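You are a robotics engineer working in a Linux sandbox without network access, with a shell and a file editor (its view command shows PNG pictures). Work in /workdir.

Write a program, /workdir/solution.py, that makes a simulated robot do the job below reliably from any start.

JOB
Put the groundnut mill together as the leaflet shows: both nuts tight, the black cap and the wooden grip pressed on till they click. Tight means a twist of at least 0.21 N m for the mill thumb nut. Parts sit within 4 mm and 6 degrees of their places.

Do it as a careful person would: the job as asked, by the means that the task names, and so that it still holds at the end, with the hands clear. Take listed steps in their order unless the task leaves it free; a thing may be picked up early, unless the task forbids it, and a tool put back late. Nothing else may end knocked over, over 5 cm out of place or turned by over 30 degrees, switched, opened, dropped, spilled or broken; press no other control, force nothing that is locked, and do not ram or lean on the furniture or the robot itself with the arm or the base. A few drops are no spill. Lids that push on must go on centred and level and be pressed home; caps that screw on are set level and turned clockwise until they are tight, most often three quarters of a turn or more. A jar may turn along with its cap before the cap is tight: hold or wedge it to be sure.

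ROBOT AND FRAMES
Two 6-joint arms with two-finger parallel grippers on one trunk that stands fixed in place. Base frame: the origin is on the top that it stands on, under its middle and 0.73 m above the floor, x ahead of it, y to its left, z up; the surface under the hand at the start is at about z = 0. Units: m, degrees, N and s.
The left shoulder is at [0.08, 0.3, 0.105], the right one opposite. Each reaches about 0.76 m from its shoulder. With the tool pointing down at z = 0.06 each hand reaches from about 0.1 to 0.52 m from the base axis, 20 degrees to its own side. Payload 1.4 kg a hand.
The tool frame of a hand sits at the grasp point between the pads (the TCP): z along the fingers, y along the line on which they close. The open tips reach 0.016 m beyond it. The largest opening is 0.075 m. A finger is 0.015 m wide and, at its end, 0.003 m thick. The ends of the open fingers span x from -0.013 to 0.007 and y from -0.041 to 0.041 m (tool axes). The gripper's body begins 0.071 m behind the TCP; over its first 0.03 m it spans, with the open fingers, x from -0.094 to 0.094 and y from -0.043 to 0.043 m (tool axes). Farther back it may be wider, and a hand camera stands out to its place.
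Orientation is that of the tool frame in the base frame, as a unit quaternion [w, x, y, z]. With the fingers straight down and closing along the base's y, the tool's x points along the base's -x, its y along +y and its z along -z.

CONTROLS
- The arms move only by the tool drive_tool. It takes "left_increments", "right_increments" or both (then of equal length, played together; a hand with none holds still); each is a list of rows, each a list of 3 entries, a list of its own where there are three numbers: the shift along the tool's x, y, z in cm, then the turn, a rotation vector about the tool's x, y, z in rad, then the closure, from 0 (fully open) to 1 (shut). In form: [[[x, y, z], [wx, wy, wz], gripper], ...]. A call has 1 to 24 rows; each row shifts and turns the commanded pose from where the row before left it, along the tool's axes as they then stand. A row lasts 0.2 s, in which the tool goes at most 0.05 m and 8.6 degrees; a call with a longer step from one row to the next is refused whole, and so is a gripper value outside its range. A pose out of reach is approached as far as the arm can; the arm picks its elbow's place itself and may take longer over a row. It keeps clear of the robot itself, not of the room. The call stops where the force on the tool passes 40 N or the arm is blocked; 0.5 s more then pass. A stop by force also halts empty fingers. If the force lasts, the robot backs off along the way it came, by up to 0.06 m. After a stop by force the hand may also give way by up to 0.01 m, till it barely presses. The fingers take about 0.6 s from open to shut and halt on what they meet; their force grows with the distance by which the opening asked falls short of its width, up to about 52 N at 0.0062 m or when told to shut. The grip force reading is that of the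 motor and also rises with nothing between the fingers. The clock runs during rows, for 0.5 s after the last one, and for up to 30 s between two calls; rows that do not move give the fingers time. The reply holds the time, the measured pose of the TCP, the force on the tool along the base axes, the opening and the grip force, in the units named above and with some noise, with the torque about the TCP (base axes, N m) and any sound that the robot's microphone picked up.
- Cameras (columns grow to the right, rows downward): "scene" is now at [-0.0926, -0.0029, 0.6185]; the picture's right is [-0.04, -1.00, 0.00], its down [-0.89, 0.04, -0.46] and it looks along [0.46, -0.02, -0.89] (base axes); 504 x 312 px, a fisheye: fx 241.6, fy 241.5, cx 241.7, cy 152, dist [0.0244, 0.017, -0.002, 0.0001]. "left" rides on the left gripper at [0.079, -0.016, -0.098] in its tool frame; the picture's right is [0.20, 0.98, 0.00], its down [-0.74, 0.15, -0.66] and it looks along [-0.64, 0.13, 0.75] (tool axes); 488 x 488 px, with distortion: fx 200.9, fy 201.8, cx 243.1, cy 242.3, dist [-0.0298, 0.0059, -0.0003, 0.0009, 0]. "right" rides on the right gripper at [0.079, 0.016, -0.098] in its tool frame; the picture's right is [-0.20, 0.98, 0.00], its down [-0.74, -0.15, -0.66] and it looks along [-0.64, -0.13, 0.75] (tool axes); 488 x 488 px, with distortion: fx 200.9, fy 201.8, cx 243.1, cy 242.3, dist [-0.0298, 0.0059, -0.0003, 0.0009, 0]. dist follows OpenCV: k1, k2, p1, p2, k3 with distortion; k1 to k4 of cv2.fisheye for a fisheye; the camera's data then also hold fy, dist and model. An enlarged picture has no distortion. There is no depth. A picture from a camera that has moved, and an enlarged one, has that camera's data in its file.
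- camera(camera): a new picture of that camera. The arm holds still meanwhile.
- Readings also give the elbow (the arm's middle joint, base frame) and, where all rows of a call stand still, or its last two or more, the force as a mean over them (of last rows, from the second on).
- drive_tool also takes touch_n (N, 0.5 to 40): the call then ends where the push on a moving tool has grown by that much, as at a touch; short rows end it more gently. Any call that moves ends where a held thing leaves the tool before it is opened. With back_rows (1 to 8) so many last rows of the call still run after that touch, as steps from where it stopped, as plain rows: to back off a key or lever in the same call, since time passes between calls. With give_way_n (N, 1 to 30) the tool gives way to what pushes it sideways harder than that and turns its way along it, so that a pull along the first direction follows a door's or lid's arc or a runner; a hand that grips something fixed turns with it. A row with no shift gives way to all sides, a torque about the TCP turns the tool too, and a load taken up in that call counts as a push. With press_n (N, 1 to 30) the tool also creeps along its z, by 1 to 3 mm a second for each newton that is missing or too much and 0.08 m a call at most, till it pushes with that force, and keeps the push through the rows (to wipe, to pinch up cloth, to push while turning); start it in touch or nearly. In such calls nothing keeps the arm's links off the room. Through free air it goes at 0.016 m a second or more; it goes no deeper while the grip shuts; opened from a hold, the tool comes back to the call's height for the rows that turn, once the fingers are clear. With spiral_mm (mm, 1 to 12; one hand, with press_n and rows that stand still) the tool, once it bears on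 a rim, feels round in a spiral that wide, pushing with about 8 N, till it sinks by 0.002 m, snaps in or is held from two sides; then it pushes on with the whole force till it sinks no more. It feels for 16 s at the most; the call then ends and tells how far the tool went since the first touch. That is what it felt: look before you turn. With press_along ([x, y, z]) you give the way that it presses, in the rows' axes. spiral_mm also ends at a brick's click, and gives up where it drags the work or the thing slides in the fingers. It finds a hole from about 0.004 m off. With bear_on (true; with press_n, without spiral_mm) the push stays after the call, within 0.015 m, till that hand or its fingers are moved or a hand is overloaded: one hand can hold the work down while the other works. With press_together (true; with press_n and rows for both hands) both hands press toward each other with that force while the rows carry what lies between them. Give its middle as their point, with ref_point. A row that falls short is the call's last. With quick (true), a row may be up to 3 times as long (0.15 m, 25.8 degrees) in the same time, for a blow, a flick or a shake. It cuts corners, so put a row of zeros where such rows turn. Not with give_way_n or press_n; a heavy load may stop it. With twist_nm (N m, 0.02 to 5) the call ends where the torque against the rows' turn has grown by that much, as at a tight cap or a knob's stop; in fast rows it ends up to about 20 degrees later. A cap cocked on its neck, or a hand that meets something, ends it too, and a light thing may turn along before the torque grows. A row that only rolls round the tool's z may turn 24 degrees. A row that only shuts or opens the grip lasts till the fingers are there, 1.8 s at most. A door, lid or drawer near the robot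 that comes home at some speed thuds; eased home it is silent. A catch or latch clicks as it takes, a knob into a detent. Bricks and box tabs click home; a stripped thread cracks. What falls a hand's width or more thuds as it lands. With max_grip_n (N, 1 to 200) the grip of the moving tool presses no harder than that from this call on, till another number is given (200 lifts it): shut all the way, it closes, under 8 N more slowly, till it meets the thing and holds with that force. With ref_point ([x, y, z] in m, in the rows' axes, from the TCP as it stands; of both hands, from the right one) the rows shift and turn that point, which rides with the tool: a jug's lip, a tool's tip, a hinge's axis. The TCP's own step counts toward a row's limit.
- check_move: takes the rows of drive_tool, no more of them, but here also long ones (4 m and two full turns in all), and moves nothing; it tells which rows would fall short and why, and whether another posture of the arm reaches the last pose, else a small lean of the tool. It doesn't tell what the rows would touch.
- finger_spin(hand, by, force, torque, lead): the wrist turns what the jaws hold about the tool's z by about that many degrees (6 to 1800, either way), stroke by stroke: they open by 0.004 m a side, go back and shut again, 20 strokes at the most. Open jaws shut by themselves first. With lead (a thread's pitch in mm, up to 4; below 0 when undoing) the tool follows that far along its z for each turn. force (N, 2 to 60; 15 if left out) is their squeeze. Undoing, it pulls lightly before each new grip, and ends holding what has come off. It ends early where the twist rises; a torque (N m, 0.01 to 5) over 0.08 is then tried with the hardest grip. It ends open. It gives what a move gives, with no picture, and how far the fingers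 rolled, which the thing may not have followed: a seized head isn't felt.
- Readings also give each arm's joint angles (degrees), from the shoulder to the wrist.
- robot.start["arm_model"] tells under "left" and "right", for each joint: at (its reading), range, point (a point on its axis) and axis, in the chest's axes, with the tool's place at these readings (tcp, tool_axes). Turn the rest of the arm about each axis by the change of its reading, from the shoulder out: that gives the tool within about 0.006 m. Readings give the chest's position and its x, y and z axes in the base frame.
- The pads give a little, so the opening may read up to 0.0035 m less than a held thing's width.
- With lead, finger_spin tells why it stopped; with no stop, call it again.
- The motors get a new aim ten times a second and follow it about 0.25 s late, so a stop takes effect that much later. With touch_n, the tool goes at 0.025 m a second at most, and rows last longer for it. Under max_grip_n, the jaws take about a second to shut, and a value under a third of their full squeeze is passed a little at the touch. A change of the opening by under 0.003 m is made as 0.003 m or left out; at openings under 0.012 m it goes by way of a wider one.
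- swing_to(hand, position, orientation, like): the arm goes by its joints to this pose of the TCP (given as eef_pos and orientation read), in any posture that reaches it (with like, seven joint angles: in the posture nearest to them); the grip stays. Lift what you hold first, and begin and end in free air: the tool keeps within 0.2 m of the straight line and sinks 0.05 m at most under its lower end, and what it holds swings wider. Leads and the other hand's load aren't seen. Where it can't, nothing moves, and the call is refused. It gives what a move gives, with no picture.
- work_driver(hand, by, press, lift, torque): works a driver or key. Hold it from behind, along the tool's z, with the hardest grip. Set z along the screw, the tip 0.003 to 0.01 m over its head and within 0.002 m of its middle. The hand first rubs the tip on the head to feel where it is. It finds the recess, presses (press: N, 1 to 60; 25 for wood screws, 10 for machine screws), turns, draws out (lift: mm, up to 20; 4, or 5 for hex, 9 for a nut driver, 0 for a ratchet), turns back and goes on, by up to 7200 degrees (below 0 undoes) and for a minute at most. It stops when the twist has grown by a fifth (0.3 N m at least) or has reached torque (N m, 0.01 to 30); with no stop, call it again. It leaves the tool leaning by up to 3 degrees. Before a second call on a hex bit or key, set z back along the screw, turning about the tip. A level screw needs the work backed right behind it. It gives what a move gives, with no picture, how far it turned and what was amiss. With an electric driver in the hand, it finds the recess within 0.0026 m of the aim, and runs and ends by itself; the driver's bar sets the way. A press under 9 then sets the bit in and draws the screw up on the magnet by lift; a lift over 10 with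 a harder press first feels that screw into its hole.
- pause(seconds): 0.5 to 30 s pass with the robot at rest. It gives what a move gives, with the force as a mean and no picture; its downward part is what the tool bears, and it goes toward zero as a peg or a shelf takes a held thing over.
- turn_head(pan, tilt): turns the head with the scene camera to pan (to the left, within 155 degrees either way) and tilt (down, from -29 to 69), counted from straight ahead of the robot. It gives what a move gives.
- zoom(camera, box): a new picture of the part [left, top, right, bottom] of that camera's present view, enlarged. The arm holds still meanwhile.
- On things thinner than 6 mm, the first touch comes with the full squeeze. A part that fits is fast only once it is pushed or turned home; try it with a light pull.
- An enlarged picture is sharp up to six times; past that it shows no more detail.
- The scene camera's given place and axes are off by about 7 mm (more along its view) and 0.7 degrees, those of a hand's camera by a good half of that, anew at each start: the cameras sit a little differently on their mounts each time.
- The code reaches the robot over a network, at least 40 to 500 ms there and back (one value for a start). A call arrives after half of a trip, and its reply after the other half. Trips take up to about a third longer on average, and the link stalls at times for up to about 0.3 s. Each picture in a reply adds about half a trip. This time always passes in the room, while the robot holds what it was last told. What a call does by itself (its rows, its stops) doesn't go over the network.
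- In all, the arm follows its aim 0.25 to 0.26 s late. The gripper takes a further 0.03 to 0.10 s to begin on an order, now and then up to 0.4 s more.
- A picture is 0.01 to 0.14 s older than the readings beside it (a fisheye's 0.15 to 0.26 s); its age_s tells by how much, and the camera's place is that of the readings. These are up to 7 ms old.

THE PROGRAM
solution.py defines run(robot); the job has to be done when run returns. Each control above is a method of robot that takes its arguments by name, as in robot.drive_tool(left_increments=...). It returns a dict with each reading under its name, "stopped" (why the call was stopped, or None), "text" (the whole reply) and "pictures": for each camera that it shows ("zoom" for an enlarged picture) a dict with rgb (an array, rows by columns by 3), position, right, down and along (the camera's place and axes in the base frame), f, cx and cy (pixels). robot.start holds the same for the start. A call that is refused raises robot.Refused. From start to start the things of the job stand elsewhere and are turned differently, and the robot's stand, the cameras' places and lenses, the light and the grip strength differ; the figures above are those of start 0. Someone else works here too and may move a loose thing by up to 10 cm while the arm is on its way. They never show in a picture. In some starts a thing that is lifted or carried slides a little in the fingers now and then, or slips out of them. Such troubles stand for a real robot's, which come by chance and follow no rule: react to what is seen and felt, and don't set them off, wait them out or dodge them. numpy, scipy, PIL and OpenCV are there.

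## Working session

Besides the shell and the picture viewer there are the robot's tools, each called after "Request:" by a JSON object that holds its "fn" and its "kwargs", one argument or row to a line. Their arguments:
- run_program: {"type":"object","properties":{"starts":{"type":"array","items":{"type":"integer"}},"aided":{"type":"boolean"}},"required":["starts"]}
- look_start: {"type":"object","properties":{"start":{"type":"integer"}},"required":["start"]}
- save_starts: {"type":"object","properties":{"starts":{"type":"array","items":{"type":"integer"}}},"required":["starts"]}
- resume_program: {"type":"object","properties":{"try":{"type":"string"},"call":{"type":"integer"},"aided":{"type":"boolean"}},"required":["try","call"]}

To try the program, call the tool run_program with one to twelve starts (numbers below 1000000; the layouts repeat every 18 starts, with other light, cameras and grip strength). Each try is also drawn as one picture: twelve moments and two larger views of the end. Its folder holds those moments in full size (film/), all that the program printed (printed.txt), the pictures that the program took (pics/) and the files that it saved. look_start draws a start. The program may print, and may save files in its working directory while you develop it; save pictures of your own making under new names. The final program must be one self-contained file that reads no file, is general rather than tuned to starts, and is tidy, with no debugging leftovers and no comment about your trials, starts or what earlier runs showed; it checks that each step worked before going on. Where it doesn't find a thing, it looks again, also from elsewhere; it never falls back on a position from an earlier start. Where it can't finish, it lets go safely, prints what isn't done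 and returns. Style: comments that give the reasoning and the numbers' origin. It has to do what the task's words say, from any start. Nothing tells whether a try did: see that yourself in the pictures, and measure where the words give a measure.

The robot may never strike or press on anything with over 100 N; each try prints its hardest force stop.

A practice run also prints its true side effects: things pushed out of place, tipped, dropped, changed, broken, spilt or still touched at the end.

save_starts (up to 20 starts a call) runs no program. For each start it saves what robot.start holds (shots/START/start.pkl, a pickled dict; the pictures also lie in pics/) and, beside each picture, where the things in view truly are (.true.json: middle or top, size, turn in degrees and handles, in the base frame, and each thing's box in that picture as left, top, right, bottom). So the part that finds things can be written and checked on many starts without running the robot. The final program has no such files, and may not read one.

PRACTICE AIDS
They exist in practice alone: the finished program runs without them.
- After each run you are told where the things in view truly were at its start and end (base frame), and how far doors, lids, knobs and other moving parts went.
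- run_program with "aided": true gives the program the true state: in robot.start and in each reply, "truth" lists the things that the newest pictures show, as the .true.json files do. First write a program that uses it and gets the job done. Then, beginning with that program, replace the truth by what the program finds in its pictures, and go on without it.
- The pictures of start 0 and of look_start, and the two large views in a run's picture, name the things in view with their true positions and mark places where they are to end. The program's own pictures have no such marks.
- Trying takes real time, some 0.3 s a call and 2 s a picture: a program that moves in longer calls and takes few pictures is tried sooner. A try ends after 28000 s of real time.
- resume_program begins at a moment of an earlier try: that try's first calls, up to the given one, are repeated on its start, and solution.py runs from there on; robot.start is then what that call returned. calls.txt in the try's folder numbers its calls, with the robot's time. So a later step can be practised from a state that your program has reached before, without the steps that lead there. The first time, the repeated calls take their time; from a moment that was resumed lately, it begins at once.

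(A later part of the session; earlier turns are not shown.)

```bash
cd /workdir/dev; cat p7_plan.py p9_plan.py
```

```text
# ----------------------------------------------------------------------------
# Free space, grasps and routes.
# ----------------------------------------------------------------------------
def hand_balls():
    """Balls (x, y, z, radius in tool axes) that cover a shut hand and its camera, and the
    way each goes as the hand opens. A finger is a wedge that widens away from the camera."""
    balls = []
    for z, xs, radius, out in ((13.5, (-2, 3.5), 2.5, 1.3), (7.5, (-9, -3, 3), 3.2, 2.2), (0, (-15, -6, 3.5), 4.5, 3),
                               (-11, (-24, -11, 2), 6.5, 4.5), (-24, (-35, -18, -1), 9, 7.5),
                               (-40, (-54, -29, -3), 12, 10.5), (-59, (-82, -56, -30, -4), 14, 12.5)):
        balls += [(x, side * out, z, radius) for x in xs for side in (-1, 1)]
    sides = [np.sign(ball[1]) for ball in balls]
    balls += [(x, y, -84, 16) for x in (-82, -57, -32, -7) for y in (-28, 0, 28)]
    balls += [(-68, 0, -105, 30), (-40, 0, -125, 33), (-44, 0, -162, 36), (12, 0, -119, 12), (42, 0, -116, 16),
              (84, -16, -111, 22), (84, 16, -111, 22)]
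    return np.array(balls) * MM, np.pad(sides, (0, len(balls) - len(sides))) / 2


HAND, OPENS = hand_balls()


def hand_centres(T, gap):
    """Where the hand's balls are, for rows of tool poses."""
    return (HAND[:, :3] @ T[:, :3, :3].transpose(0, 2, 1) + T[:, None, :3, 3]
            + OPENS[:, None] * (T[:, :3, 1] * np.reshape(gap, (-1, 1)))[:, None])


def arm_balls(linkage, q):
    """Centres of balls of radius LINK that cover the arm from shoulder to wrist."""
    shoulder, elbow, wrist, cross = np.moveaxis(linkage.skeleton(q), -2, 0)
    flat = unit((cross - linkage.base) * [1, 1, 0])
    motor = cross + 0.045 * np.cross(unit(cross - wrist), np.cross(UP, flat))
    return np.stack([shoulder + s * (elbow - shoulder) for s in (0.2, 0.4, 0.6, 0.8)]
                    + [elbow + s * (wrist - elbow) for s in (0, 0.2, 0.4, 0.6, 0.8, 1)] + [cross, motor], -2)


LINK = 0.042


def robot_rods(linkage, q):
    """Rods (end, end, radius) round the trunk, both arms' feet and one arm at rest. The robot
    keeps a hand, as it is read to stand, out of them. Their sizes are fitted to
    where check_move stops a hand; the metal itself is some 12 mm slimmer."""
    shoulder, elbow, wrist, cross = linkage.skeleton(q)
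    x, y = linkage.base[:2]
    rods = [((0, 0, 0), (0, 0, 0.04), 55), ((-0.01, 0, 0), (-0.01, 0, 0.65), 35), (shoulder, shoulder, 52),
            (shoulder, elbow, 42), (elbow, wrist, 42), (cross, linkage.tool(q)[:3, 3], 110)]
    rods += [((x, side - 0.07, 0.039), (x, side + 0.07, 0.039), 44) for side in (y, -y)]
    return [(np.array(a), np.array(b), radius * MM) for a, b, radius in rods]


def from_line(points, a, b):
    """The distances from points to the stretch from a to b."""
    along, off = unit(b - a), points - a
    return np.linalg.norm(off - np.clip(off @ along, 0, length(b - a))[..., None] * along, axis=-1)


class Space:
    """What is in the way: the table, points on the things on it, the wall on its left and the robot."""

    def __init__(self, points, wall, rods, daring):
        self.tree, self.wall, self.rods, self.daring = cKDTree(points), wall, rods, daring

    def from_robot(self, centres, radii):
        """The least distance from each row of balls to the robot's rods, as a column."""
        middles, least = centres.mean(1), np.full(len(centres), 0.08)
        size = np.max(np.linalg.norm(centres[0] - middles[0], axis=1) + radii) + 0.02
        for a, b, radius in self.rods:
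            near = from_line(middles, a, b) < size + radius + least
            least[near] = np.minimum(least[near], (from_line(centres[near], a, b) - radii).min(1) - radius)
        return least[:, None]

    def room(self, centres, radii):
        gap = self.tree.query(centres, distance_upper_bound=float(np.max(radii)) + 0.04)[0]
        return np.minimum(np.minimum(gap, self.wall - centres[..., 1]) - radii, 0.04)

    def clearance(self, arm, q, gap, load=None):
        """The least distance from arm, hand and load (points in tool axes) to anything,
        for each row of joints. The fingertips may come five times as near to the table."""
        T = arm.tools(q)
        links = arm_balls(arm.linkage, q + arm.offsets) + arm.drift
        centres, small = hand_centres(T, gap), HAND[:, 3] < 0.01
        least = [self.room(centres[:, small], HAND[small, 3]), self.room(centres[:, ~small], HAND[~small, 3]),
                 self.room(links, LINK), (centres[..., 2] - HAND[:, 3]) * np.where(HAND[:, 2] > -0.02, 5, 1)]
        # The readings' error shifts with the posture, so room from the robot's guard counts half.
        least += [self.from_robot(hand_centres(arm.linkage.tool(q), gap), HAND[:, 3]) / 2 + 2 * MM,
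                  self.from_robot(centres, HAND[:, 3] - 0.012), self.from_robot(links[:, 4:], LINK)]
        # The hand against its own upper arm and base; check_move stops the camera 90 and 118 mm from them.
        own = np.concatenate([links[:, :4], np.tile(arm.linkage.base + arm.drift + UP * [[-0.03], [0.02]], (len(q), 1, 1))], 1)
        apart = np.linalg.norm(centres[:, [0, 1, -10, -8, -2, -1], None] - own[:, None], axis=3)
        least += [apart[:, :4].min(2) - LINK - 0.035, apart[:, 4:, :4].min(2) - 0.083, apart[:, 4:, 4:].min(2) - 0.11]
        if load is not None:
            points = load @ T[:, :3, :3].transpose(0, 2, 1) + T[:, None, :3, 3]
            least += [self.room(points, 0.002), points[..., 2], self.from_robot(points, -0.01),
                      np.linalg.norm(points[:, :, None] - own[:, None], axis=3).min(2) - LINK - 0.01]
        return np.min([each.min(1) for each in least], 0)

    def merit(self, arm, tools, gaps):
        """How good tool poses are, from 0 (only just possible) to 1 (ample room and reach).
        There is one gap of the fingers for all, or one for each entry of the first axis."""
        q = arm.joints(tools.reshape(-1, 4, 4))
        gaps = np.repeat(gaps, len(q) // np.size(gaps))
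        merit = np.minimum((arm.linkage.slack(q) - 3 * DEG) / (10 * DEG), 1)
        able = merit > -self.daring
        if able.any():
            merit[able] = np.minimum(merit[able], (self.clearance(arm, q[able], gaps[able]) - 3 * MM) / (9 * MM))
        return merit.reshape(tools.shape[:-2]) + self.daring

    def route(self, arm, goal, gap, load=None):
        """Joint angles that lead from where the arm is to `goal` through free air, over a
        net of way points. In a tight spot the margin shrinks and the net grows denser."""
        ends = np.array([arm.q, goal])
        if self.clearance(arm, ends[1:], gap, load)[0] < 0:
            raise Trouble(f"there is no room for the {arm.side} arm where it is to go")
        raised = arm.joints(lifted(arm.tools(ends), [0.025, 0.05, 0.09, 0.15])).reshape(-1, 6)
        back = arm.joints([T @ pose((0, 0, -d)) for T in arm.tools(ends) for d in (0.04, 0.08)])
        net = arm.joints(spread_out(arm, (0.2, 0.29, 0.38, 0.47), ((0.1, 15), (0.18, 25), (0.27, 42), (0.36, 70))))
        scatter = np.random.default_rng(0).normal(0, np.array([6, 6, 8, 12, 15, 20]) * DEG, (80, 1, 6))
        for margin, more in ((0.022, 0), (0.012, 0), (0.012, 80), (0.005, 80)):
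            nodes = np.vstack([raised, back, net, (ends + scatter[:more]).reshape(-1, 6)])
            nodes = nodes[arm.linkage.slack(nodes) > 3 * DEG]
            nodes = np.vstack([ends, nodes[self.clearance(arm, nodes, gap, load) > min(margin, 0.008)]])
            chain = self.shortest_way(arm, nodes, gap, load, margin)
            if chain:
                return nodes[chain]
        raise Trouble(f"there is no free way for the {arm.side} arm")

    def shortest_way(self, arm, nodes, gap, load, margin):
        """The nodes that lead from the first to the second, or None. Legs are checked only as needed."""
        places, tight = arm.tools(nodes)[:, :3, 3], self.clearance(arm, nodes[:2], gap, load)
        far = np.linalg.norm(places[:, None] - places, axis=2) + 0.1 * np.linalg.norm(nodes[:, None] - nodes, axis=2)
        cost, checked = far + 0.03, set()
        for _ in range(500):
            total, before = dijkstra(cost, indices=0, return_predecessors=True)
            if not np.isfinite(total[1]):
                break
            chain = [1]
            while chain[0]:
                chain.insert(0, before[chain[0]])
            legs = [leg for leg in zip(chain, chain[1:]) if leg not in checked]
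            if not legs:
                return chain
            for i, j in legs:
                checked.add((i, j))
                q = np.linspace(nodes[i], nodes[j], int(far[i, j] / 0.012) + 2)
                # Close to a tight start or goal the margin may be as small as it is there.
                away = np.linalg.norm(arm.tools(q)[:, None, :3, 3] - places[:2], axis=2)
                needed = np.minimum(np.min(tight - 0.002 + 0.15 * away, 1), margin)
                if np.any(self.clearance(arm, q, gap, load) < needed):
                    cost[i, j] = cost[j, i] = np.inf
        return None


def spread_out(arm, radii, levels, turns=(0,)):
    """Tool poses all over an arm's share of the table. Levels are (height, tilt);
    `turns` head the hand aside from straight out."""
    azimuths = -np.sign(arm.linkage.base[1]) * np.arange(-30, 91, 15) * DEG
    return np.array([pose([*(arm.linkage.base[:2] + r * np.array([np.cos(a), np.sin(a)])), z],
                          hand_axes(a + aside * DEG, tilt * DEG))
                     for a in azimuths for r in radii for z, tilt in levels for aside in turns])


class Grasp:
    """A way to hold a part: the tool's pose in the part's frame and the width
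    between the pads (given in mm and degrees). `slant` leans the whole hand about its
    heading, for a sloping wall. `cost`, and a tilt other than the `best`, count against it."""

    def __init__(self, point, heading, tilt, width, floor=0.0, depth=None, slant=0.0, spare=18, cost=0.0, best=25):
        lean = turn(slant * DEG * np.array([np.cos(heading * DEG), np.sin(heading * DEG), 0]))
        axes = lean @ hand_axes(heading * DEG, tilt * DEG)
        if depth is None:
            # The pads take the point as deep between them as leaves the tips 3 mm over the floor.
            free = point[2] - floor - 3 - 6 * abs(axes[2, 0])
            depth = np.clip(16 - free / max(-axes[2, 2], 0.1), 3, 13)
        self.tool = self.start = pose((np.array(point) - axes @ [1, 0, depth]) * MM, axes)
        self.point, self.width, self.up = np.array(point) * MM, width * MM, lean @ UP
        self.gap = min(self.width + spare * MM, WIDEST)
        self.cost = cost + abs(abs(tilt) - best) / 200

    def as_held(self, T):
        """This grasp with the part at T in the hand."""
        grasp = copy.copy(self)
        grasp.tool = grasp.start = inverse(T)
        return grasp

    def askew(self, degrees=(0, 0, 0), aside=0):
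        """This grasp begun turned (about the part's axes) or some millimetres aside, for where
        the hand cannot get at the part squarely. The closing pads bring the part into line."""
        grasp = copy.copy(self)
        grasp.start = turned_about(self.tool, np.array(degrees) * DEG, self.point) @ pose((0, aside * MM, 0))
        grasp.gap = min(self.gap + 0.2 * MM * length(degrees), WIDEST)
        grasp.cost += length(degrees) / 100 + abs(aside) / 25
        return grasp

    def wide_open(self):
        grasp = copy.copy(self)
        grasp.gap, grasp.cost = WIDEST, self.cost + 0.02
        return grasp


def grasps_for(part):
    """The ways to take a part. Wide open, the fingers get 12 mm farther round the trunk's foot."""
    grasps = holds_on(part)
    return grasps + [grasp.wide_open() for grasp in grasps if length(part.middle[:2]) < 0.12]


def holds_on(part):
    """The ways to hold a part. One that has toppled may also be taken from its side or from below."""
    name, tilts = part.name, (-15, 0, 12, 22, 28, 34, 39, 43)
    steep = [50, 58, 66, 78, 90, 102, 114, 126, 133, 140, 160, -70, -90, -110, -126, -133, -140, -160] * bool(part.toppled)
    if name in ("lower burr", "upper burr"):
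        return ([Grasp((0, 0, 9), 0, t, 56).askew(aside=aside) for t in tilts for aside in (0, -5, 5)]
                + [Grasp((0, 0, 8), 0, t, 56, depth=10) for t in steep])
    if name == "bowl":
        return [Grasp((0, 0, 18), 0, t, 37.8, floor=5.3) for t in tilts]
    if name == "spindle":
        return [Grasp((0, 0, z), 0, t, 10, depth=13.5 + part.toppled, cost=(z - 125) / 150)
                for z in (125, 145) for t in (22, 28, 34, 39, 45, 55, *steep[1:])]
    if name == "hopper":
        # Across the wall, clear of the ears. The pads settle midway between the cone's slope and the upright rim.
        return [Grasp((48.5 * np.cos(a * DEG), 48.5 * np.sin(a * DEG), 40), a + 90 * s, t, 9, depth=5,
                      slant=17 * s, spare=24)
                for a in range(30, 151, 12) for s in (-1, 1) for t in (*tilts, *steep[:3])]
    if name == "bridge":
        # Across the middle ring the fingers can turn 24 degrees before they meet the bar.
        # Held by its far half, its near end would hide everything from the camera.
        return ([Grasp((-28, 0, 8), 0, t, 13.6, cost=0.15) for t in tilts]
                + [Grasp((0, 0, 8), h, t, 24, cost=0.01 * (24 - abs(h)))
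                   for h in (-24, -16, 16, 24) for t in (*tilts, 48, 54, 59)])
    if name == "crank":
        return [Grasp((x, 0, 7), h, t, 13.6).askew((0, 0, a))
                for x in (30, 55) for h in (0, 180) for t in (*tilts, 48, 54) for a in (0, -14, 14, -28, 28)]
    if name == "grip":  # the less the hand is tilted at the pin, the more of the mill its camera sees
        return [Grasp((0, 0, 20), 0, s * t, 24, depth=9 + abs(t - 90) / 20, best=58).askew((a, 0, 0))
                for s in (-1, 1) for t in range(50, 131, 8) for a in (0, -18, 18, -32, 32)]
    height, width = {"worm": (22, 24.2), "nut": (13, 29.2), "collar": (19, 22), "cap": (11, 22)}[name]
    upturned = 10.5 if name == "nut" else height
    return ([Grasp((0, 0, height), 0, t, width) for t in tilts]
            + [Grasp((0, 0, height), 0, t, width, depth=10) for t in steep if abs(t) < 130]
            + [Grasp((0, 0, upturned), 0, t, width, depth=12) for t in steep if abs(t) > 130])


def alike(kind, T):
    """The poses in which a part at T looks the same."""
    period = kind.period or 10 * DEG
    return np.array([T @ upright((0, 0, 0), a) for a in np.arange(0, 2 * np.pi - 1e-6, period)])


def lifted(poses, heights):
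    out = np.repeat(poses[..., None, :, :], len(heights), -3)
    out[..., 2, 3] += heights
    return out


# ----------------------------------------------------------------------------
# Choosing the arm and the grasp with which to move a part.
# ----------------------------------------------------------------------------
class Move:
    """A part goes from `source` to `target` (its poses, each spun about its own axis to
    suit the grasp): onto its seat, which it enters turned by `twist`, or onto the table."""

    def __init__(self, merit, arm, grasp, source, target, twist=0.0, seat=None):
        self.merit, self.arm, self.grasp = merit, arm, grasp
        self.source, self.target, self.twist, self.seat = source, target, twist, seat

    def at(self, height, twist=0.0):
        """The part's pose over its target."""
        return shifted(self.target @ upright((0, 0, 0), twist), (height - self.target[2, 3]) * UP)


def approach(name, grasp, T):
    """The offset from which the hand goes straight to its grasp on a part at T."""
    tool = T @ grasp.tool
    if name == "spindle" and T[2, 2] > 0.9:
        return -0.045 * tool[:3, 2]
    if name == "hopper":
        return 0.045 * T[:3, :3] @ grasp.up
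    near = carry(T, KINDS[name].skin)
    near = near[np.linalg.norm((near - tool[:3, 3])[:, :2], axis=1) < 0.03]
    return UP * (near[:, 2].max() - tool[2, 3] + 0.035)


LIFT = 0.058  # takes the spindle out of its holder, and any other part over its neighbours
ENOUGH = 0.08  # the least merit with which a move is tried


def best_pair(picks, puts, grasps):
    """The grasp that serves best at both ends of a move, and its merit (None if none serves)."""
    both = np.minimum(picks, puts)
    merits = np.where(both > ENOUGH, both - [g.cost for g in grasps], -np.inf)
    i = int(np.argmax(merits + 0.2 * (picks + puts)))
    return i, merits[i] if both[i] > ENOUGH else None


class Planner(Table):
    def __init__(self, robot):
        super().__init__(robot)
        self.mishaps = []  # (arm, tool pose) wherever taking, seating or turning a part has failed

    @contextlib.contextmanager
    def noting_mishap(self, arm, tool):
        try:
            yield
        except Trouble:
            self.mishaps.append((arm, tool))
            raise

    def wary(self, arm, tools, merits):
        """Marks down the merits of tool poses close to those that have failed; three failures rule one out."""
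        for failed, T in self.mishaps:
            near = ((np.linalg.norm(tools[..., :3, 3] - T[:3, 3], axis=-1) < 0.02)
                    & (np.sum(tools[..., :3, :3] * T[:3, :3], (-2, -1)) > 1 + 2 * np.cos(14 * DEG)))
            merits = np.where(near & (failed is arm), 0.6 * np.minimum(merits, 0.3), merits)
        return merits

    def slide_of(self, name):
        """The spare height planned for a part. The spindle may slide in the
        fingers until they meet its hexagon, and the hand then has to go that much higher."""
        return 0.04 * (name == "spindle" and not self.daring and not self.hold)

    def pick_merits(self, space, arm, name, T, grasps):
        """For each grasp, how well the arm can take the part from T, and in which spin."""
        spun, lying = alike(KINDS[name], T), T[2, 2] < 0.9 and name != "hopper"
        tools = spun[None] @ np.array([g.start for g in grasps])[:, None]
        ways = np.zeros(tools.shape[:2] + (4, 3))
        for i, grasp in enumerate(grasps):
            way = T[:3, :3].T @ approach(name, grasp, T)
            ways[i] = np.array([0, 0.6, 1.3, 0])[:, None] * (T[:3, :3] @ way if lying else (spun[:, :3, :3] @ way)[:, None])
        ways[..., 3, 2] = LIFT + self.slide_of(name)
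        tools = np.repeat(tools[:, :, None], 4, 2)
        tools[..., :3, 3] += ways
        merits = space.merit(arm, tools, [g.gap for g in grasps]).min(2)
        # Of equally good ways, the one with the wrist straightest; the closing line level.
        q = np.nan_to_num(arm.joints(tools[:, :, 0]))
        merits = merits - 0.1 * np.abs(q[..., 5]) - lying * np.abs(tools[:, :, 0, 2, 1]) * (merits > 0) * merits
        merits = self.wary(arm, tools[:, :, 0], merits)
        return merits.max(1), spun[merits.argmax(1)]

    def seat_merits(self, space, arm, seat, grasps):
        """For each grasp, how well the arm can bring it to its seat,
        in which spin, and with which twist."""
        spun = alike(KINDS[seat.name], self.stand @ seat.place)
        heights = np.linspace(seat.top + 12 * MM + self.slide_of(seat.name), seat.release + 4 * MM, 4) - seat.height
        twists, astray = np.zeros(1), np.zeros(len(spun))
        if seat.name == "bridge":  # above the studs it is free to turn on the spindle
            twists = np.array([0, -15, 15, -30, 30]) * DEG
        if seat.name == "crank":  # it goes on in any of the hexagon's six ways, and is turned to its place later
            hexagon_yaw = yaw_of(self.fitted[SPINDLE].T) if len(self.fitted) > SPINDLE else 0.0
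            astray = wrap(hexagon_yaw - yaw_of(spun[0]) + np.arange(6) * 60 * DEG)
            spun = np.array([spun[0] @ upright((0, 0, 0), a) for a in astray])
        kept = (1, 0.7, 0, 0)  # the twist is taken out on the way from the spindle's tip to the studs
        ways = np.array([[[shifted(T @ upright((0, 0, 0), twist * share), z * UP) for z, share in zip(heights, kept)]
                          for twist in twists] for T in spun])
        paths = ways @ np.array([g.tool for g in grasps])[:, None, None, None]
        roll = np.nan_to_num(arm.joints(paths[..., -1, :, :]))[..., 5]
        merits = space.merit(arm, paths, [g.width + 8 * MM for g in grasps]).min(-1)
        merits -= 0.1 * np.abs(roll) + 0.2 * np.abs(twists) + 0.15 * np.abs(astray)[:, None]
        merits = self.wary(arm, paths[..., 0, :, :], merits)
        spin, twist = np.divmod(merits.reshape(len(grasps), -1).argmax(1), len(twists))
        return merits.max((1, 2)), spun[spin], twists[twist]

    def space_at(self, arm, part, step):
        """The free space as it will be when the given step begins."""
        earlier = SEATS[len(self.fitted):step]
        return self.space(arm, [part] + [p for seat in earlier for p in self.named(seat.name)],
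                          [Part(seat.name, self.stand @ seat.place) for seat in earlier])

    def seat_ways(self, part, step):
        """For each arm: the space at that step, the grasps with which it can seat the part, and how."""
        # With a hand nearer level, the camera would not see the peg. The grip leaves no choice.
        grasps, ways = np.array([g for g in grasps_for(part) if g.tool[2, 2] < -0.5 or part.name == "grip"]), []
        for arm in self.arms:
            space = self.space_at(arm, part, step)
            merits, targets, twists = self.seat_merits(space, arm, SEATS[step], grasps)
            able = merits > ENOUGH
            if able.any():
                ways.append((arm, space, grasps[able], merits[able], targets[able], twists[able]))
        return ways

    def direct_move(self, part, T, step, ways):
        """The best way to take a part from T straight to its seat, or None."""
        moves = []
        for arm, space, grasps, puts, targets, twists in ways:
            picks, sources = self.pick_merits(space, arm, part.name, T, grasps)
            i, merit = best_pair(picks, puts, grasps)
            if merit is not None:
                moves.append(Move(merit, arm, grasps[i], sources[i], targets[i], twists[i], SEATS[step]))
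        return max(moves, key=lambda move: move.merit, default=None)

    def free_spots(self, part, rest):
        """Poses on clear table in the head's sight, those in easy reach of both arms first."""
        spots = grid((0.14, -0.28), (0.5, min(self.left_edge - 0.08, 0.4)), 0.03)
        things = np.vstack([carry(self.stand, STAND_SKIN), self.clutter]
                           + [carry(p.T, p.kind.skin) for p in self.loose if p is not part])
        room = cKDTree(things * [1, 1, 0]).query(spots)[0] - np.linalg.norm(
            (carry(rest, part.kind.corners) - carry(rest, part.kind.middle))[:, :2], axis=1).max() * (
            {"crank": 0.6, "bridge": 0.6, "spindle": 0.3}.get(part.name, 1))
        eye = self.head.eye[:3, 3]
        seen = np.isinf(first_hit(self.scene(part), eye, unit(spots - eye)))
        worth = np.minimum(room, 0.05) - 0.1 * np.linalg.norm(spots - [0.3, 0, 0], axis=1)
        chosen = []
        for spot in spots[np.argsort(-worth)][((room > 0.012) & seen)[np.argsort(-worth)]]:
            if all(length(spot - other) > 0.05 for other in chosen):
                chosen.append(spot)
        period = part.kind.period if rest[2, 2] ** 2 > 0.9 else 2 * np.pi
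        rest, tree = shifted(rest, -carry(rest, part.kind.middle) * [1, 1, 0]), cKDTree(things * [1, 1, 0])
        poses = [upright(spot, yaw) @ rest for spot in chosen for yaw in np.arange(0, period + 1e-6, 30 * DEG)]
        return [T for T in poses if tree.query(carry(T, part.kind.skin) * [1, 1, 0])[0].min() > 0.012]

    def staging_move(self, part, rests, onward=lambda T: 1.0):
        """The best way to set a part down in one of some rests, or None. `onward`
        tells the merit with which it can go on from a pose, or None if it cannot."""
        grasps, starts, best = np.array(grasps_for(part)), [], None
        for arm in self.arms:
            space = self.space(arm, [part])
            picks, sources = self.pick_merits(space, arm, part.name, part.T, grasps)
            able = np.argsort(-picks + [g.cost for g in grasps])[:min(np.sum(picks > ENOUGH), 40)]
            if len(able):
                starts.append((arm, space, grasps[able], picks[able], sources[able]))
        for tried, T in enumerate(T for rest in rests for T in self.free_spots(part, rest)):
            if not starts or best and best.merit > 0.9 - 0.01 * tried:
                break
            later = onward(T)
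            for arm, space, some, picks, sources in starts * (later is not None):
                puts, targets = self.pick_merits(space, arm, part.name, T, [g.as_held(inverse(g.tool)) for g in some])
                i, merit = best_pair(picks, puts, some)
                if merit is not None:
                    merit = min(merit, later) + 0.2 * (merit + later)
                    if best is None or merit > best.merit:
                        best = Move(merit, arm, some[i], sources[i], targets[i])
        return best

    def detour(self, part, step, ways):
        """The best way to set a part down where it can go on to its seat from, or None.
        A toppled part may have to be turned on its side for that, or round on it."""
        return self.staging_move(part, rests_of(part.name)[part.name == "spindle":1 + part.toppled],
                                 lambda T: getattr(self.direct_move(part, T, step, ways), "merit", None))

    def choose_move(self, part, step):
        ways = self.seat_ways(part, step)
        direct = self.direct_move(part, part.T, step, ways)
        if direct and (direct.merit > 0.3 or part.staged):
            return direct
        staging = part.staged < 6 and self.detour(part, step, ways)
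        if part.toppled and part.staged < 6 and not direct:
            # It takes more moves yet: first it comes onto its side, or at least into easy reach.
            # Close over the table a hand can swing through only 80 degrees; the part tips the last 10.
            for rest in [on_table(part.name, pose(axes=spins(1, 100 * DEG)))] * bool(part.T[2, 2] < -0.9) + [part.T]:
                staging = staging or self.staging_move(part, [rest])
        if staging and (direct is None or staging.merit > direct.merit + 0.35):
            return staging
        if direct is None:
            if self.daring > 0.25:  # it may have been seen wrongly
                self.forget(part)
            self.daring = min(self.daring + 0.15, 0.3)
            raise Trouble(f"no arm can bring the {part.name} from where it lies")
        return direct

    def best_pick(self, part, step):
        """The best way to take hold of a part where it is, when the given step begins."""
        grasps, moves = grasps_for(part), []
        for arm in self.arms:
            picks, sources = self.pick_merits(self.space_at(arm, part, step), arm, part.name, part.T, grasps)
            i = best_pair(picks, picks, grasps)[0]
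            moves.append(Move(picks[i], arm, grasps[i], sources[i], sources[i]))
        return max(moves, key=lambda move: move.merit)

    def early_move(self):
        """A part that the growing mill would put out of reach, and a move that fetches it now (else None)."""
        for step in range(len(self.fitted) + 1, len(SEATS)):
            for part in self.named(SEATS[step].name):
                part.reach = part.reach or self.best_pick(part, step).merit
                if part.reach < 0.25 and self.best_pick(part, 0).merit > max(part.reach, ENOUGH) + 0.05:
                    move = self.detour(part, step, self.seat_ways(part, step))
                    if move:
                        return part, move
        return None
```

```bash
cd /workdir/dev; cat p8_table.py
```

```text
# ----------------------------------------------------------------------------
# What is where, and the moves that every step shares.
# ----------------------------------------------------------------------------
class Seat:
    """A part's place in the stand's frame (mm). On its way down the part passes `gates`:
    heights at which it meets a peg, each with the points of the part that must be on
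    target there. It is let go `drop` above its place."""

    def __init__(self, name, height, gates, x=0, yaw=0, drop=2):
        self.name, self.height, self.release = name, height * MM, (height + drop) * MM
        self.gates = [(z * MM, np.array(mouths) * MM) for z, mouths in gates]
        self.top = self.gates[0][0] if name != "hopper" else TIP * MM  # above this it is clear of the mill
        self.place = upright((x * MM, 0, height * MM), yaw * DEG)


BOSS, STUD, TIP = 62, 178, 217  # the heights of the boss, the studs and the seated spindle
BORE = [(0, 0, 0)]
# In the leaflet's order. The stand's x points to the left; the leaflet has the crank to the right.
# The hand does not fit down between the posts, so burrs and worm slide the last of their way.
SEATS = [Seat("bowl", 30, [(BOSS, BORE)]),
         Seat("spindle", 30, [(BOSS, BORE)]),
         Seat("lower burr", 62, [(TIP, BORE)], drop=70),
         Seat("upper burr", 77, [(TIP, BORE)], drop=55),
         Seat("worm", 98, [(TIP, BORE)], drop=34),
         Seat("hopper", 94, [(STUD - 26, [(-POST, 0, 26), (POST, 0, 26)])]),
         Seat("bridge", 146, [(TIP, BORE), (STUD, [(-POST, 0, 0), (POST, 0, 0)])]),
         Seat("nut", 160, [(STUD, BORE)], x=POST, drop=8),
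         Seat("nut", 160, [(STUD, BORE)], x=-POST, drop=8),
         Seat("collar", 160, [(TIP, BORE)]),
         Seat("crank", 190, [(TIP, BORE)], yaw=180),
         Seat("cap", 204.5, [(TIP, BORE)]),
         Seat("grip", 204.5, [(231, BORE)], x=-PIN)]
SPINDLE, CRANK, CAP, GRIP = 1, 10, 11, 12
DROOPING = SEATS[CRANK].place @ pose((0, 0, 0.9 * MM), spins(1, 2.6 * DEG))  # the crank in its play, under the cap

PARK = np.array([0, 130, 75, 40, 0, 0]) * DEG  # folded up and back, out of the head's view
BENCH = np.array([0.04, -0.45]), np.array([0.68, 0.62])  # all of the table that the arms reach
STAND_SKIN = skin_of(STAND, 4 * MM)


def tucking(arm):
    """The way from the parking pose to one in which the arm has turned its shoulder to the
    back. That makes room for the other hand at its foot. It turns inwards, standing tall, but with the
    wrist 0.1 m off the shoulder's axis: any nearer, and that joint's friction reads as a great force."""
    back = -170 * np.sign(arm.linkage.base[1])
    return [PARK] + list(np.array([[0, 100, 44, -50, 0, 0], [back, 100, 44, -50, 0, 0], [back, 92, 30, -35, 0, 0]]) * DEG)


def is_tucked(arm):
    return abs(arm.q[0]) > 150 * DEG


def is_parked(arm):
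    return is_tucked(arm) or np.abs(arm.q - PARK).max() < 4 * DEG


def at_foot(arm, part):
    return length((part.middle - arm.linkage.base)[:2]) < 0.15


class Part:
    def __init__(self, name, T):
        self.name, self.kind, self.T = name, KINDS[name], T
        self.reach = None  # how well a hand will get at it when its turn comes, once that is known
        self.staged = 0  # how often it has been set down on the table
        self.fall = 0.0  # how far above its seat it left the fingers
        self.doubted = False  # whether a hand's camera has tried the other ways in which it might lie

    @property
    def middle(self):
        return carry(self.T, self.kind.middle)

    @property
    def toppled(self):
        return abs(self.T[2, 2] - rests_of(self.name)[0][2, 2]) > 0.2

    @property
    def is_low(self):
        """Whether it is a small part that has fallen over."""
        return self.toppled and self.T[2, 2] < 0.9 and self.name != "hopper"

    def is_like(self, other):
        """Whether both are of a kind and lie in the same way on the same spot."""
        return (self.kind is other.kind and length(self.middle - other.middle) < 0.012
                and angle_between(self.T[:3, 2], other.T[:3, 2]) < 20 * DEG)


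class Hold:
    """A part in a hand. T is the part's pose in tool axes as last seen, `gripped` that
    which it had when the fingers closed or when it had last clearly slid."""

    def __init__(self, arm, part, grasp, T):
        self.arm, self.part, self.grasp, self.T, self.gripped = arm, part, grasp, T, T
        self.threaded = False  # whether it is on its peg

    @property
    def pose(self):
        return self.arm.tool @ self.T

    @property
    def empty(self):
        """The pads give, so a held part reads about 1.5 mm narrower than it is."""
        return abs(self.arm.opening + 1.5 * MM - self.grasp.width) > 4.5 * MM

    def as_on_table(self):
        """The grasp that it will have once it rests on the table."""
        swung = length(turn_of(self.T @ self.grasp.tool)) > 15 * DEG
        return self.grasp.as_held(inverse(self.grasp.tool) if swung else self.T)

    def tool_for(self, goal):
        return goal @ inverse(self.T)

    def point(self, of_part=(0, 0, 0)):
        return carry(self.T, of_part)


def on_table(name, T):
    """The pose T, raised or lowered until the part just touches the table."""
    return shifted(T, -carry(T, KINDS[name].skin)[:, 2].min() * UP)


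def settled(name, T):
    """The pose into which a part tips when it is let go at T."""
    tip = min((np.arccos(rest[2, 2]) - angle_between(T[:3, 2], UP) for rest in rests_of(name)), key=abs)
    return on_table(name, turned_about(T, tip * unit(np.cross(UP, T[:3, 2])), carry(T, KINDS[name].middle)))


@functools.cache
def rests_of(name):
    """The poses in which a part may rest on the table, the usual one first. They are tilts,
    and for the hopper, which rolls on its cone until an ear touches, spins too."""
    tilts = {"spindle": (0, 90), "upper burr": (0, 90, 180), "worm": (0, 90), "collar": (0, 90), "cap": (0, 90, 180),
             "nut": (0, 90, 45, 180), "grip": (86.7, 0)}.get(name, (0,))
    turns = [spins(1, tilt * DEG) for tilt in tilts]
    if name == "hopper":
        turns += [spins(0, 49.2 * DEG) @ spins(2, spin * DEG) for spin in (0, -10, 10, -20, 20, -30, 30)]
    return [on_table(name, pose(axes=R)) for R in turns]


class Table:
    def __init__(self, robot):
        self.robot, self.sounds = robot, []
        self.arms = [Arm(robot, "left", self.sounds), Arm(robot, "right", self.sounds)]
        self.stand = self.head = self.left_edge = self.hold = None
        self.loose, self.fitted, self.clutter = [], [], np.zeros((0, 3))
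        self.lost = []  # parts as they were thought to be when they turned out not to be there
        self.fixtures = None  # the clutter as it was at first
        self.daring = 0.0  # added to every merit while nothing can be planned with the usual margins
        self.blind = 0  # how many times running a hand's camera has not made out the stand

    def parts(self, but=()):
        """The parts at rest."""
        return [p for p in self.fitted + self.loose if p not in but and not (self.hold and p is self.hold.part)]

    def scene(self, *but):
        """Everything at rest with a known shape and place."""
        return [(STAND, self.stand)] + [(p.kind.solids, p.T) for p in self.parts(but)]

    def load(self):
        """The held part as a scene."""
        return [(self.hold.part.kind.solids, self.hold.pose)] if self.hold else []

    def named(self, name):
        return [p for p in self.loose if p.name == name]

    def other(self, arm):
        return self.arms[arm is self.arms[0]]

    def space(self, arm, but=(), more=()):
        """What is in an arm's way, less some parts (the first being the one it is to take) and with some more."""
        other = self.other(arm)
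        rest = tucking(other)[-1] if is_tucked(other) or but and at_foot(other, but[0]) else PARK
        # The wall is 85 mm beyond the table's edge. A rail stands out 60 mm from it, 0.3 m up.
        rail = [(x, self.left_edge + 0.018, z) for x in np.arange(-0.4, 0.7, 0.01) for z in (0.28, 0.3, 0.32)]
        return Space(np.vstack([carry(self.stand, STAND_SKIN), self.clutter, rail]
                               + [carry(p.T, p.kind.skin) for p in self.parts(but) + list(more)]),
                     self.left_edge + 0.08, robot_rods(other.linkage, rest), self.daring)

    # ---- looking with the head

    def head_zoom(self, box):
        reply = self.robot.zoom(camera="scene", box=box)
        self.arms[0].listen(reply)
        return reply["pictures"]["zoom"]

    def mill_view(self):
        """The head's view of the mill and the room above it."""
        points = [carry(self.stand, hull_of(STAND[2:])), carry(self.stand, [[0, 0, 0.26]])]
        return View(self.head_zoom(self.head.box_around(np.vstack(points))), self.head.eye)

    def stand_has_moved(self, view):
        """Whether the head's view, in which an arm may well hide the stand, shows it in a new place."""
        before = self.stand
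        with contextlib.suppress(Trouble):
            self.find_stand(view, about=0)
        return self.stand is not before

    def second_eye(self, arm):
        """The head's view of the mill and the held part, set right by the stand. It tells
        what a hand's camera shows worst: how far things are along its line of sight."""
        view = self.mill_view()
        T, support = locate(view, STAND, self.stand, self.scene()[1:] + self.load() + [arm.hand()],
                            (1.5 * MM, 0.1 * DEG), 6 * MM)
        if support > 0.35:
            view.eye = self.stand @ inverse(T) @ view.eye
        elif self.stand_has_moved(view):
            raise Mistaken("the stand has been moved")
        return view

    def head_view(self):
        """The head's view of the whole table."""
        pixels = self.head.project(grid(*BENCH, 0.1))
        low = np.maximum(pixels.min(0), 0)
        high = np.minimum(pixels.max(0) + 10, [self.head.width, self.head.height])
        side = 134  # enlarged nearly four times, a pixel is under a millimetre
        lefts, tops = (np.linspace(a, b - side, int(np.ceil((b - a - 8) / (side - 8)))).astype(int).tolist()
                       for a, b in zip(low, high))
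        return View(stitched([self.head_zoom([x, y, x + side, y + side]) for x in lefts for y in tops]), self.head.eye)

    def find_stand(self, view, about=0.07):
        """Finds the stand, and corrects the head camera so that it stands level on z = 0."""
        if self.stand is None:  # in dim light its wood looks as red as its plate, which then tells little of its turn
            starts = [(T, 0.015, 90) for _, T in search(view, Colours(view), KINDS["plate"], np.eye(4), *BENCH, [])[:3]]
        else:  # where it was, and else so far round about
            starts = [(shifted(self.stand, by), 0.04, 12) for by in sorted(grid([-about] * 2, [about] * 2, 0.07), key=length)]
        solids = STAND + [Placed(p.kind.solids, inverse(self.stand) @ p.T) for p in self.fitted]
        fits, good = [(None, 0.0)], 0.55 if self.stand is None else 0.42  # bare, its support is 0.64 or more
        for rough, reach, span in starts:
            slid = sorted((slide_to_edges(view, solids, turned_about(rough, UP * a * DEG, rough[:3, 3]), [], reach)
                           for a in range(-span, span + 1, 2)), key=lambda start: -start[1])
            fits += [fit([view], solids, T, [], (reach, [0.7 * DEG, 0.7 * DEG, 10 * DEG]), upright(rough[:3, 3], yaw_of(T)))
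                     for T, _ in slid[:3]]
            T, support = max(fits, key=lambda f: f[1])
            if support > good:
                break
        if len(fits) == 1 or support < good - 0.07:
            raise Trouble("the stand does not show")
        level = upright([*T[:2, 3], 0], np.pi / 2 + wrap(yaw_of(T) - np.pi / 2, np.pi))
        if self.stand is None:
            view.eye = self.head.eye = upright(level[:3, 3], yaw_of(T)) @ inverse(T) @ view.eye
        elif np.abs(carry(level, hull_of(STAND)) - carry(self.stand, hull_of(STAND))).max() < 8 * MM:
            return
        for part in self.fitted:
            part.T = level @ inverse(self.stand) @ part.T
        self.stand = level
        for arm in self.arms:
            arm.unlearn()

    def survey(self):
        """Parks the arms and finds the parts still to be fitted, and all else that is in the way."""
        for arm in self.arms:
            self.park(arm)
        view = self.head_view()
        self.find_stand(view)
        colours = Colours(view)
        self.forget(*[p for p in self.parts(self.fitted) if self.has_gone(view, colours, p)])
        self.identify(view, colours, *BENCH)
        self.map_clutter(view, colours)
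        if self.fixtures is None:
            self.fixtures = cKDTree(self.clutter)

    def forget(self, *parts):
        self.loose, self.lost = [p for p in self.loose if p not in parts], self.lost + list(parts)

    def has_gone(self, view, colours, part):
        """Whether bare table shows where the part was. The slim spindle goes with its holder."""
        if part.name == "spindle" and part.T[2, 2] > 0.9:
            return all(self.has_gone(view, colours, holder) for holder in self.named("holder"))
        pixels = view.project(carry(part.T, part.kind.core))
        return view.pick(colours.table & ~colours.blank, pixels, False).mean() > 0.3

    def missing(self, name):
        wanted = 1 if name == "holder" else sum(seat.name == name for seat in SEATS[len(self.fitted):])
        return wanted - len(self.named(name))

    def identify(self, view, colours, low, high, hidden=()):
        """Looks for the missing parts between two corners on the table. Large and brightly
        coloured things come first: they then explain their share of the picture."""
        for name in ("holder", "bowl", "hopper", "crank", "bridge", "nut", "grip", "upper burr",
                     "lower burr", "collar", "worm", "cap", "spindle"):
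            count, found = self.missing(name), []
            # Nothing lies toppled before the work begins. The standing spindle goes with its holder.
            for rest in rests_of(name)[name == "spindle":1 if self.fixtures is None else None] * (count > 0):
                found += [(score, Part(name, T)) for score, T in
                          search(view, colours, KINDS[name], rest, low, high, self.scene() + list(hidden), count)]
            for holder in self.named("holder") * (name == "spindle" and count > 0):
                part = Part(name, shifted(holder.T, 6 * MM * UP))
                support = fit([view], part.kind.solids, part.T, self.scene() + list(hidden), (2 * MM, 1 * DEG))[1]
                found.append((1.2 if self.fixtures is None else 0.6 + 1.5 * support, part))
            for score, part in sorted(((score - self.doubt(part), part) for score, part in found), key=lambda f: -f[0]):
                if score > 0.9 and self.missing(name) > 0 and all(length(p.middle - part.middle) > 0.015 for p in self.loose):
                    self.loose.append(part)

    def doubt(self, part):
        """What speaks against a find: that it was looked for there in vain, or that it
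        is toppled, above all where something else has stood from the first."""
        doubt = 0.25 * sum(part.is_like(other) for other in self.lost)
        if part.toppled:
            doubt += 0.1 if self.fixtures.query(part.middle)[0] > 0.008 else 0.6
        return doubt

    def map_clutter(self, view, colours):
        """Whatever is neither table nor a known thing is taken to be as big as it could
        be: a column on each spot, as high as the picture stays covered above it."""
        links = [([Lathe([(0, -70), (70, -35), (70, 35), (0, 70)])], pose(centre)) for arm in self.arms
                 for centre in np.vstack([arm_balls(arm.linkage, arm.q)[:5], arm.linkage.base])]
        plates = [([box(-55, 55, -125, 125, 0, 20)], pose(arm.linkage.base * [1, 1, 0])) for arm in self.arms]
        known = silhouette(view, self.scene() + links + plates, 5) | colours.blank
        spots = grid(BENCH[0] - [0, 0.1], BENCH[1] + 0.08, 0.008)
        on_table = view.pick(colours.table & ~colours.blank, view.project(spots), False)
        # The table ends at the first wide gap in its green; the rail beyond it mirrors some, too.
        rows, counts = np.unique(spots[on_table & (spots[:, 0] > 0.2) & (spots[:, 1] > 0), 1], return_counts=True)
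        rows = rows[counts > 4]
        self.left_edge = float(rows[np.argmax(np.r_[np.diff(rows), 1] > 0.04)])
        strange = cv2.morphologyEx((~colours.table & ~known).astype(np.uint8), cv2.MORPH_OPEN, np.ones((3, 3))) > 0
        spots = spots[spots[:, 1] < self.left_edge - 0.012]
        # Well behind the stand there are only the leaflets, which lean back by 25 degrees or so.
        lean = np.where(spots[:, 0] > self.stand[0, 3] + 0.16, np.tan(18 * DEG), 0)
        columns = spots[:, None] + np.arange(0, 0.28, 0.008)[:, None] * (UP + lean[:, None, None] * [1, 0, 0])
        pixels = view.project(columns)
        covered = view.pick(strange, pixels, False)
        standing = np.cumprod(covered | ~view.inside(pixels) | view.pick(known, pixels, True), 1) > 0
        standing &= np.cumsum(covered[:, ::-1] | ~view.inside(pixels)[:, ::-1], 1)[:, ::-1] > 0
        self.clutter = columns[standing & covered[:, :1]]

    # ---- moving

    def load_points(self, arm):
        return self.hold.point(skin_of(self.hold.part.kind.solids, 0.012)) if self.hold and self.hold.arm is arm else None

    def travel(self, arm, goal, gap=None):
        """Takes the arm through free air to a tool pose or to joint angles. Empty
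        fingers get the given `gap`: if it is narrower before, and else afterwards."""
        goal = arm.joints(goal) if np.ndim(goal) == 2 else goal
        if arm.linkage.slack(goal) < 0:
            raise Trouble(f"a pose is out of the {arm.side} arm's reach")
        if is_tucked(arm):
            self.sweep(arm, tucking(arm)[::-1])
        load, nodes = self.load_points(arm), [arm.q, goal]
        gap = arm.gap if gap is None or load is not None else gap
        if self.stand is not None:
            nodes = self.space(arm).route(arm, goal, min(arm.opening, gap or WIDEST), load)
        self.sweep(arm, nodes, min(gap, arm.gap))
        arm.set_gap(gap)

    def sweep(self, arm, nodes, gap=None):
        """Takes the joints from node to node, easing in and out of each leg."""
        path = []
        for a, b in zip(nodes, nodes[1:]):
            step = inverse(arm.tools(a)) @ arm.tools(b)
            count = int(max(length(step[:3, 3]) / 0.028, np.abs(b - a).max() / (5 * DEG))) + 3
            path += [a + (b - a) * (1 - np.cos(np.pi * (n + 1) / count)) / 2 for n in range(count)]
        stopped = arm.follow(path, gap)
        if stopped:
            raise Trouble(f"the {arm.side} arm was stopped on its way: {stopped}")
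        arm.aim = arm.q + np.clip(arm.aim - arm.q, -arm.SAG, arm.SAG)

    def park(self, arm, tucked=False):
        if not is_parked(arm):
            self.travel(arm, PARK)
        if tucked and not is_tucked(arm):
            self.sweep(arm, tucking(arm))

    def vantage(self, arm, room):
        """Goes to a place, `room` clear of things, from which the hand's camera sees the whole mill."""
        heading = np.arctan2(*(self.stand[:2, 3] - arm.linkage.base[:2])[::-1])
        back = np.array([np.cos(heading), np.sin(heading), 0])
        views = np.array([pose(self.stand[:3, 3] - d * back + z * UP, hand_axes(heading, t * DEG))
                          for d in (0.07, 0.11, 0.15, 0.2, 0.25, 0.31) for z, t in ((0.26, 32), (0.22, 25), (0.17, 18))])
        q = arm.joints(views)
        gap = max(arm.gap, 0.04)  # it looks between the fingers, too
        free = np.minimum(self.space(arm).clearance(arm, np.nan_to_num(q), gap, self.load_points(arm)), room)
        self.travel(arm, views[np.argmax(np.where(arm.linkage.slack(q) > 4 * DEG, free, -1))], gap)

    def bring_out(self, arm, part=None):
        """Only one arm is out at a time. Its first move is to get its bearings."""
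        self.park(self.other(arm), part and at_foot(self.other(arm), part))
        if arm.at_mill is None:
            self.vantage(arm, 0.04)
            self.get_bearings(arm)
        arm.is_at(*arm.at_mill)

    def centre_frame(self):
        """The head camera's given place is some 10 mm off, and so is all that it has seen. What both
        arms find when they get their bearings is that error; it matters close to the robot itself."""
        for arm in self.arms:
            with contextlib.suppress(Trouble):
                self.bring_out(arm)
        sighted = [arm for arm in self.arms if arm.at_mill]
        by = pose(-sum(arm.drift / len(sighted) for arm in sighted) * np.array([1, 1, 0]))
        self.stand, self.head.eye, self.clutter = by @ self.stand, by @ self.head.eye, carry(by, self.clutter)
        self.fixtures, self.left_edge = cKDTree(self.clutter), self.left_edge + by[1, 3]
        for part in self.loose:
            part.T = by @ part.T
        for arm in sighted:
            arm.sightings = [(q, by @ T, errors) for q, T, errors in arm.sightings]
            arm.at_mill = by @ arm.at_mill[0], arm.at_mill[1]
            arm.is_at(*arm.at_mill)

    def stand_in_view(self, arm, tool):
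        """The share of the stand that lies within the 100 degrees of the hand's camera."""
        return np.mean(unit(carry(inverse(tool @ arm.mount) @ self.stand, STAND_SKIN))[:, 2] > np.cos(50 * DEG))

    def get_bearings(self, arm, also=()):
        """Corrects the arm's readings by how its camera sees the stand and the parts that sit firmly on it.
        A true fit has a support of 0.5 to 0.7, a false one about 0.3. Returns the picture, which shows `also` too."""
        # From a level hand, or one over the crank, little but the top of the mill shows.
        top = arm.tool[2, 2] > -0.6 or self.stand_in_view(arm, arm.tool) < 0.12
        firm = [p for p in self.parts(self.loose)
                if p.name in ("bowl", "hopper", "bridge") + ("nut", "collar", "crank", "cap", "grip") * bool(top)]
        mill = STAND + [Placed(p.kind.solids, inverse(self.stand) @ p.T) for p in firm]
        rest = [(p.kind.solids, p.T) for p in self.parts(firm)]
        guess, found = (arm.tool, arm.q), []
        for roll in (None, 0, -5, 5)[arm.at_mill is None:]:
            arm.is_at(*guess)
            view = arm.look(np.vstack([carry(self.stand, hull_of(mill) * (1.1 if roll is None else 1.5))]
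                                      + [carry(T, hull_of(solids)) for solids, T in self.load() + list(also)]))
            for attempt in range(5):
                others, before = rest + [arm.hand()] + self.load(), arm.tool
                if roll is not None and not attempt:
                    start = turned_about(self.stand, view.eye[:3, 2] * roll * DEG, self.stand[:3, 3] + 0.08 * UP)
                    T, support = locate(view, mill, start, others, (0.025, 5 * DEG), 0.036, wide=True)
                else:
                    T, support = locate(view, mill, self.stand, others, (6 * MM, 1.5 * DEG), 0.012,
                                        carry(inverse(self.stand), before[:3, 3]))
                arm.is_at(self.stand @ inverse(T) @ before)
                view.eye = arm.tool @ arm.mount
                if length((arm.tool - before)[:3, 3]) < 3 * MM:
                    break
            support *= min(len(visible_edges(view, mill, self.stand, others)[0]) / 100, 1)  # few edges fit anywhere
            found.append((support, arm.tool, view))
            if support > 0.52:
                break
        support, tool, view = max(found, key=lambda f: f[0])
        self.blind = self.blind + 1 if support < 0.42 else 0
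        if self.blind:
            arm.is_at(*guess)
            arm.at_mill = None
            raise Trouble(f"the {arm.side} hand's camera does not make out the stand")
        arm.is_at(tool)
        arm.learn(2 * MM, 0.5 * DEG)
        arm.at_mill = arm.tool, arm.q
        return view

    def look_around(self, name):
        """Searches for a part with the hands' cameras: first where the head cannot see,
        and near where it was last. Each look takes in a patch beyond the fingertips."""
        spots = grid(BENCH[0], (BENCH[1][0], self.left_edge), 0.025) + 0.01 * UP
        spots = spots[cKDTree(carry(self.stand, STAND_SKIN)).query(spots)[0] > 0.012]

        def in_sight(eye, points):
            return first_hit(self.scene(), eye, unit(points - eye)) > np.linalg.norm(points - eye, axis=1)
        last = [p.middle for p in self.lost if p.name == name][-1:] or [self.stand[:3, 3]]
        odds = np.exp(-np.linalg.norm((spots - last[0])[:, :2], axis=1) / 0.12)
        odds[in_sight(self.head.eye[:3, 3], spots)] *= 0.2
        looks = []
        for arm in self.arms:
            tools = spread_out(arm, (0.17, 0.24, 0.31, 0.38, 0.45), ((0.08, 0), (0.13, 5), (0.19, 15)), (-50, 0, 50))
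            # Each search draws other places to look from.
            tools = tools[(arm.linkage.slack(arm.joints(tools)) > 5 * DEG) & (np.random.random(len(tools)) < 0.6)]
            for tool in tools[self.space(arm).clearance(arm, arm.joints(tools), WIDEST) > 0.02]:
                eye = carry(tool, arm.mount[:3, 3])
                seen = np.flatnonzero((unit(spots - eye) @ tool[:3, :3] @ unit([-0.6, 0, 0.8]) > np.cos(24 * DEG))
                                      & (np.linalg.norm(spots - eye, axis=1) < 0.42))
                looks.append((arm, tool, seen[in_sight(eye, spots[seen])]))
        for _ in range(12):
            arm, tool, seen = max(looks, key=lambda look: odds[look[2]].sum())
            odds[seen] *= 0.15
            self.bring_out(arm)
            self.travel(arm, tool, WIDEST)
            view = arm.look(around(spots[seen], 0.02))
            self.identify(view, Colours(view), spots[seen].min(0) - 0.02, spots[seen].max(0) + 0.02, [arm.hand()])
            if self.named(name):
                return
        raise Trouble(f"the {name} does not show")
```

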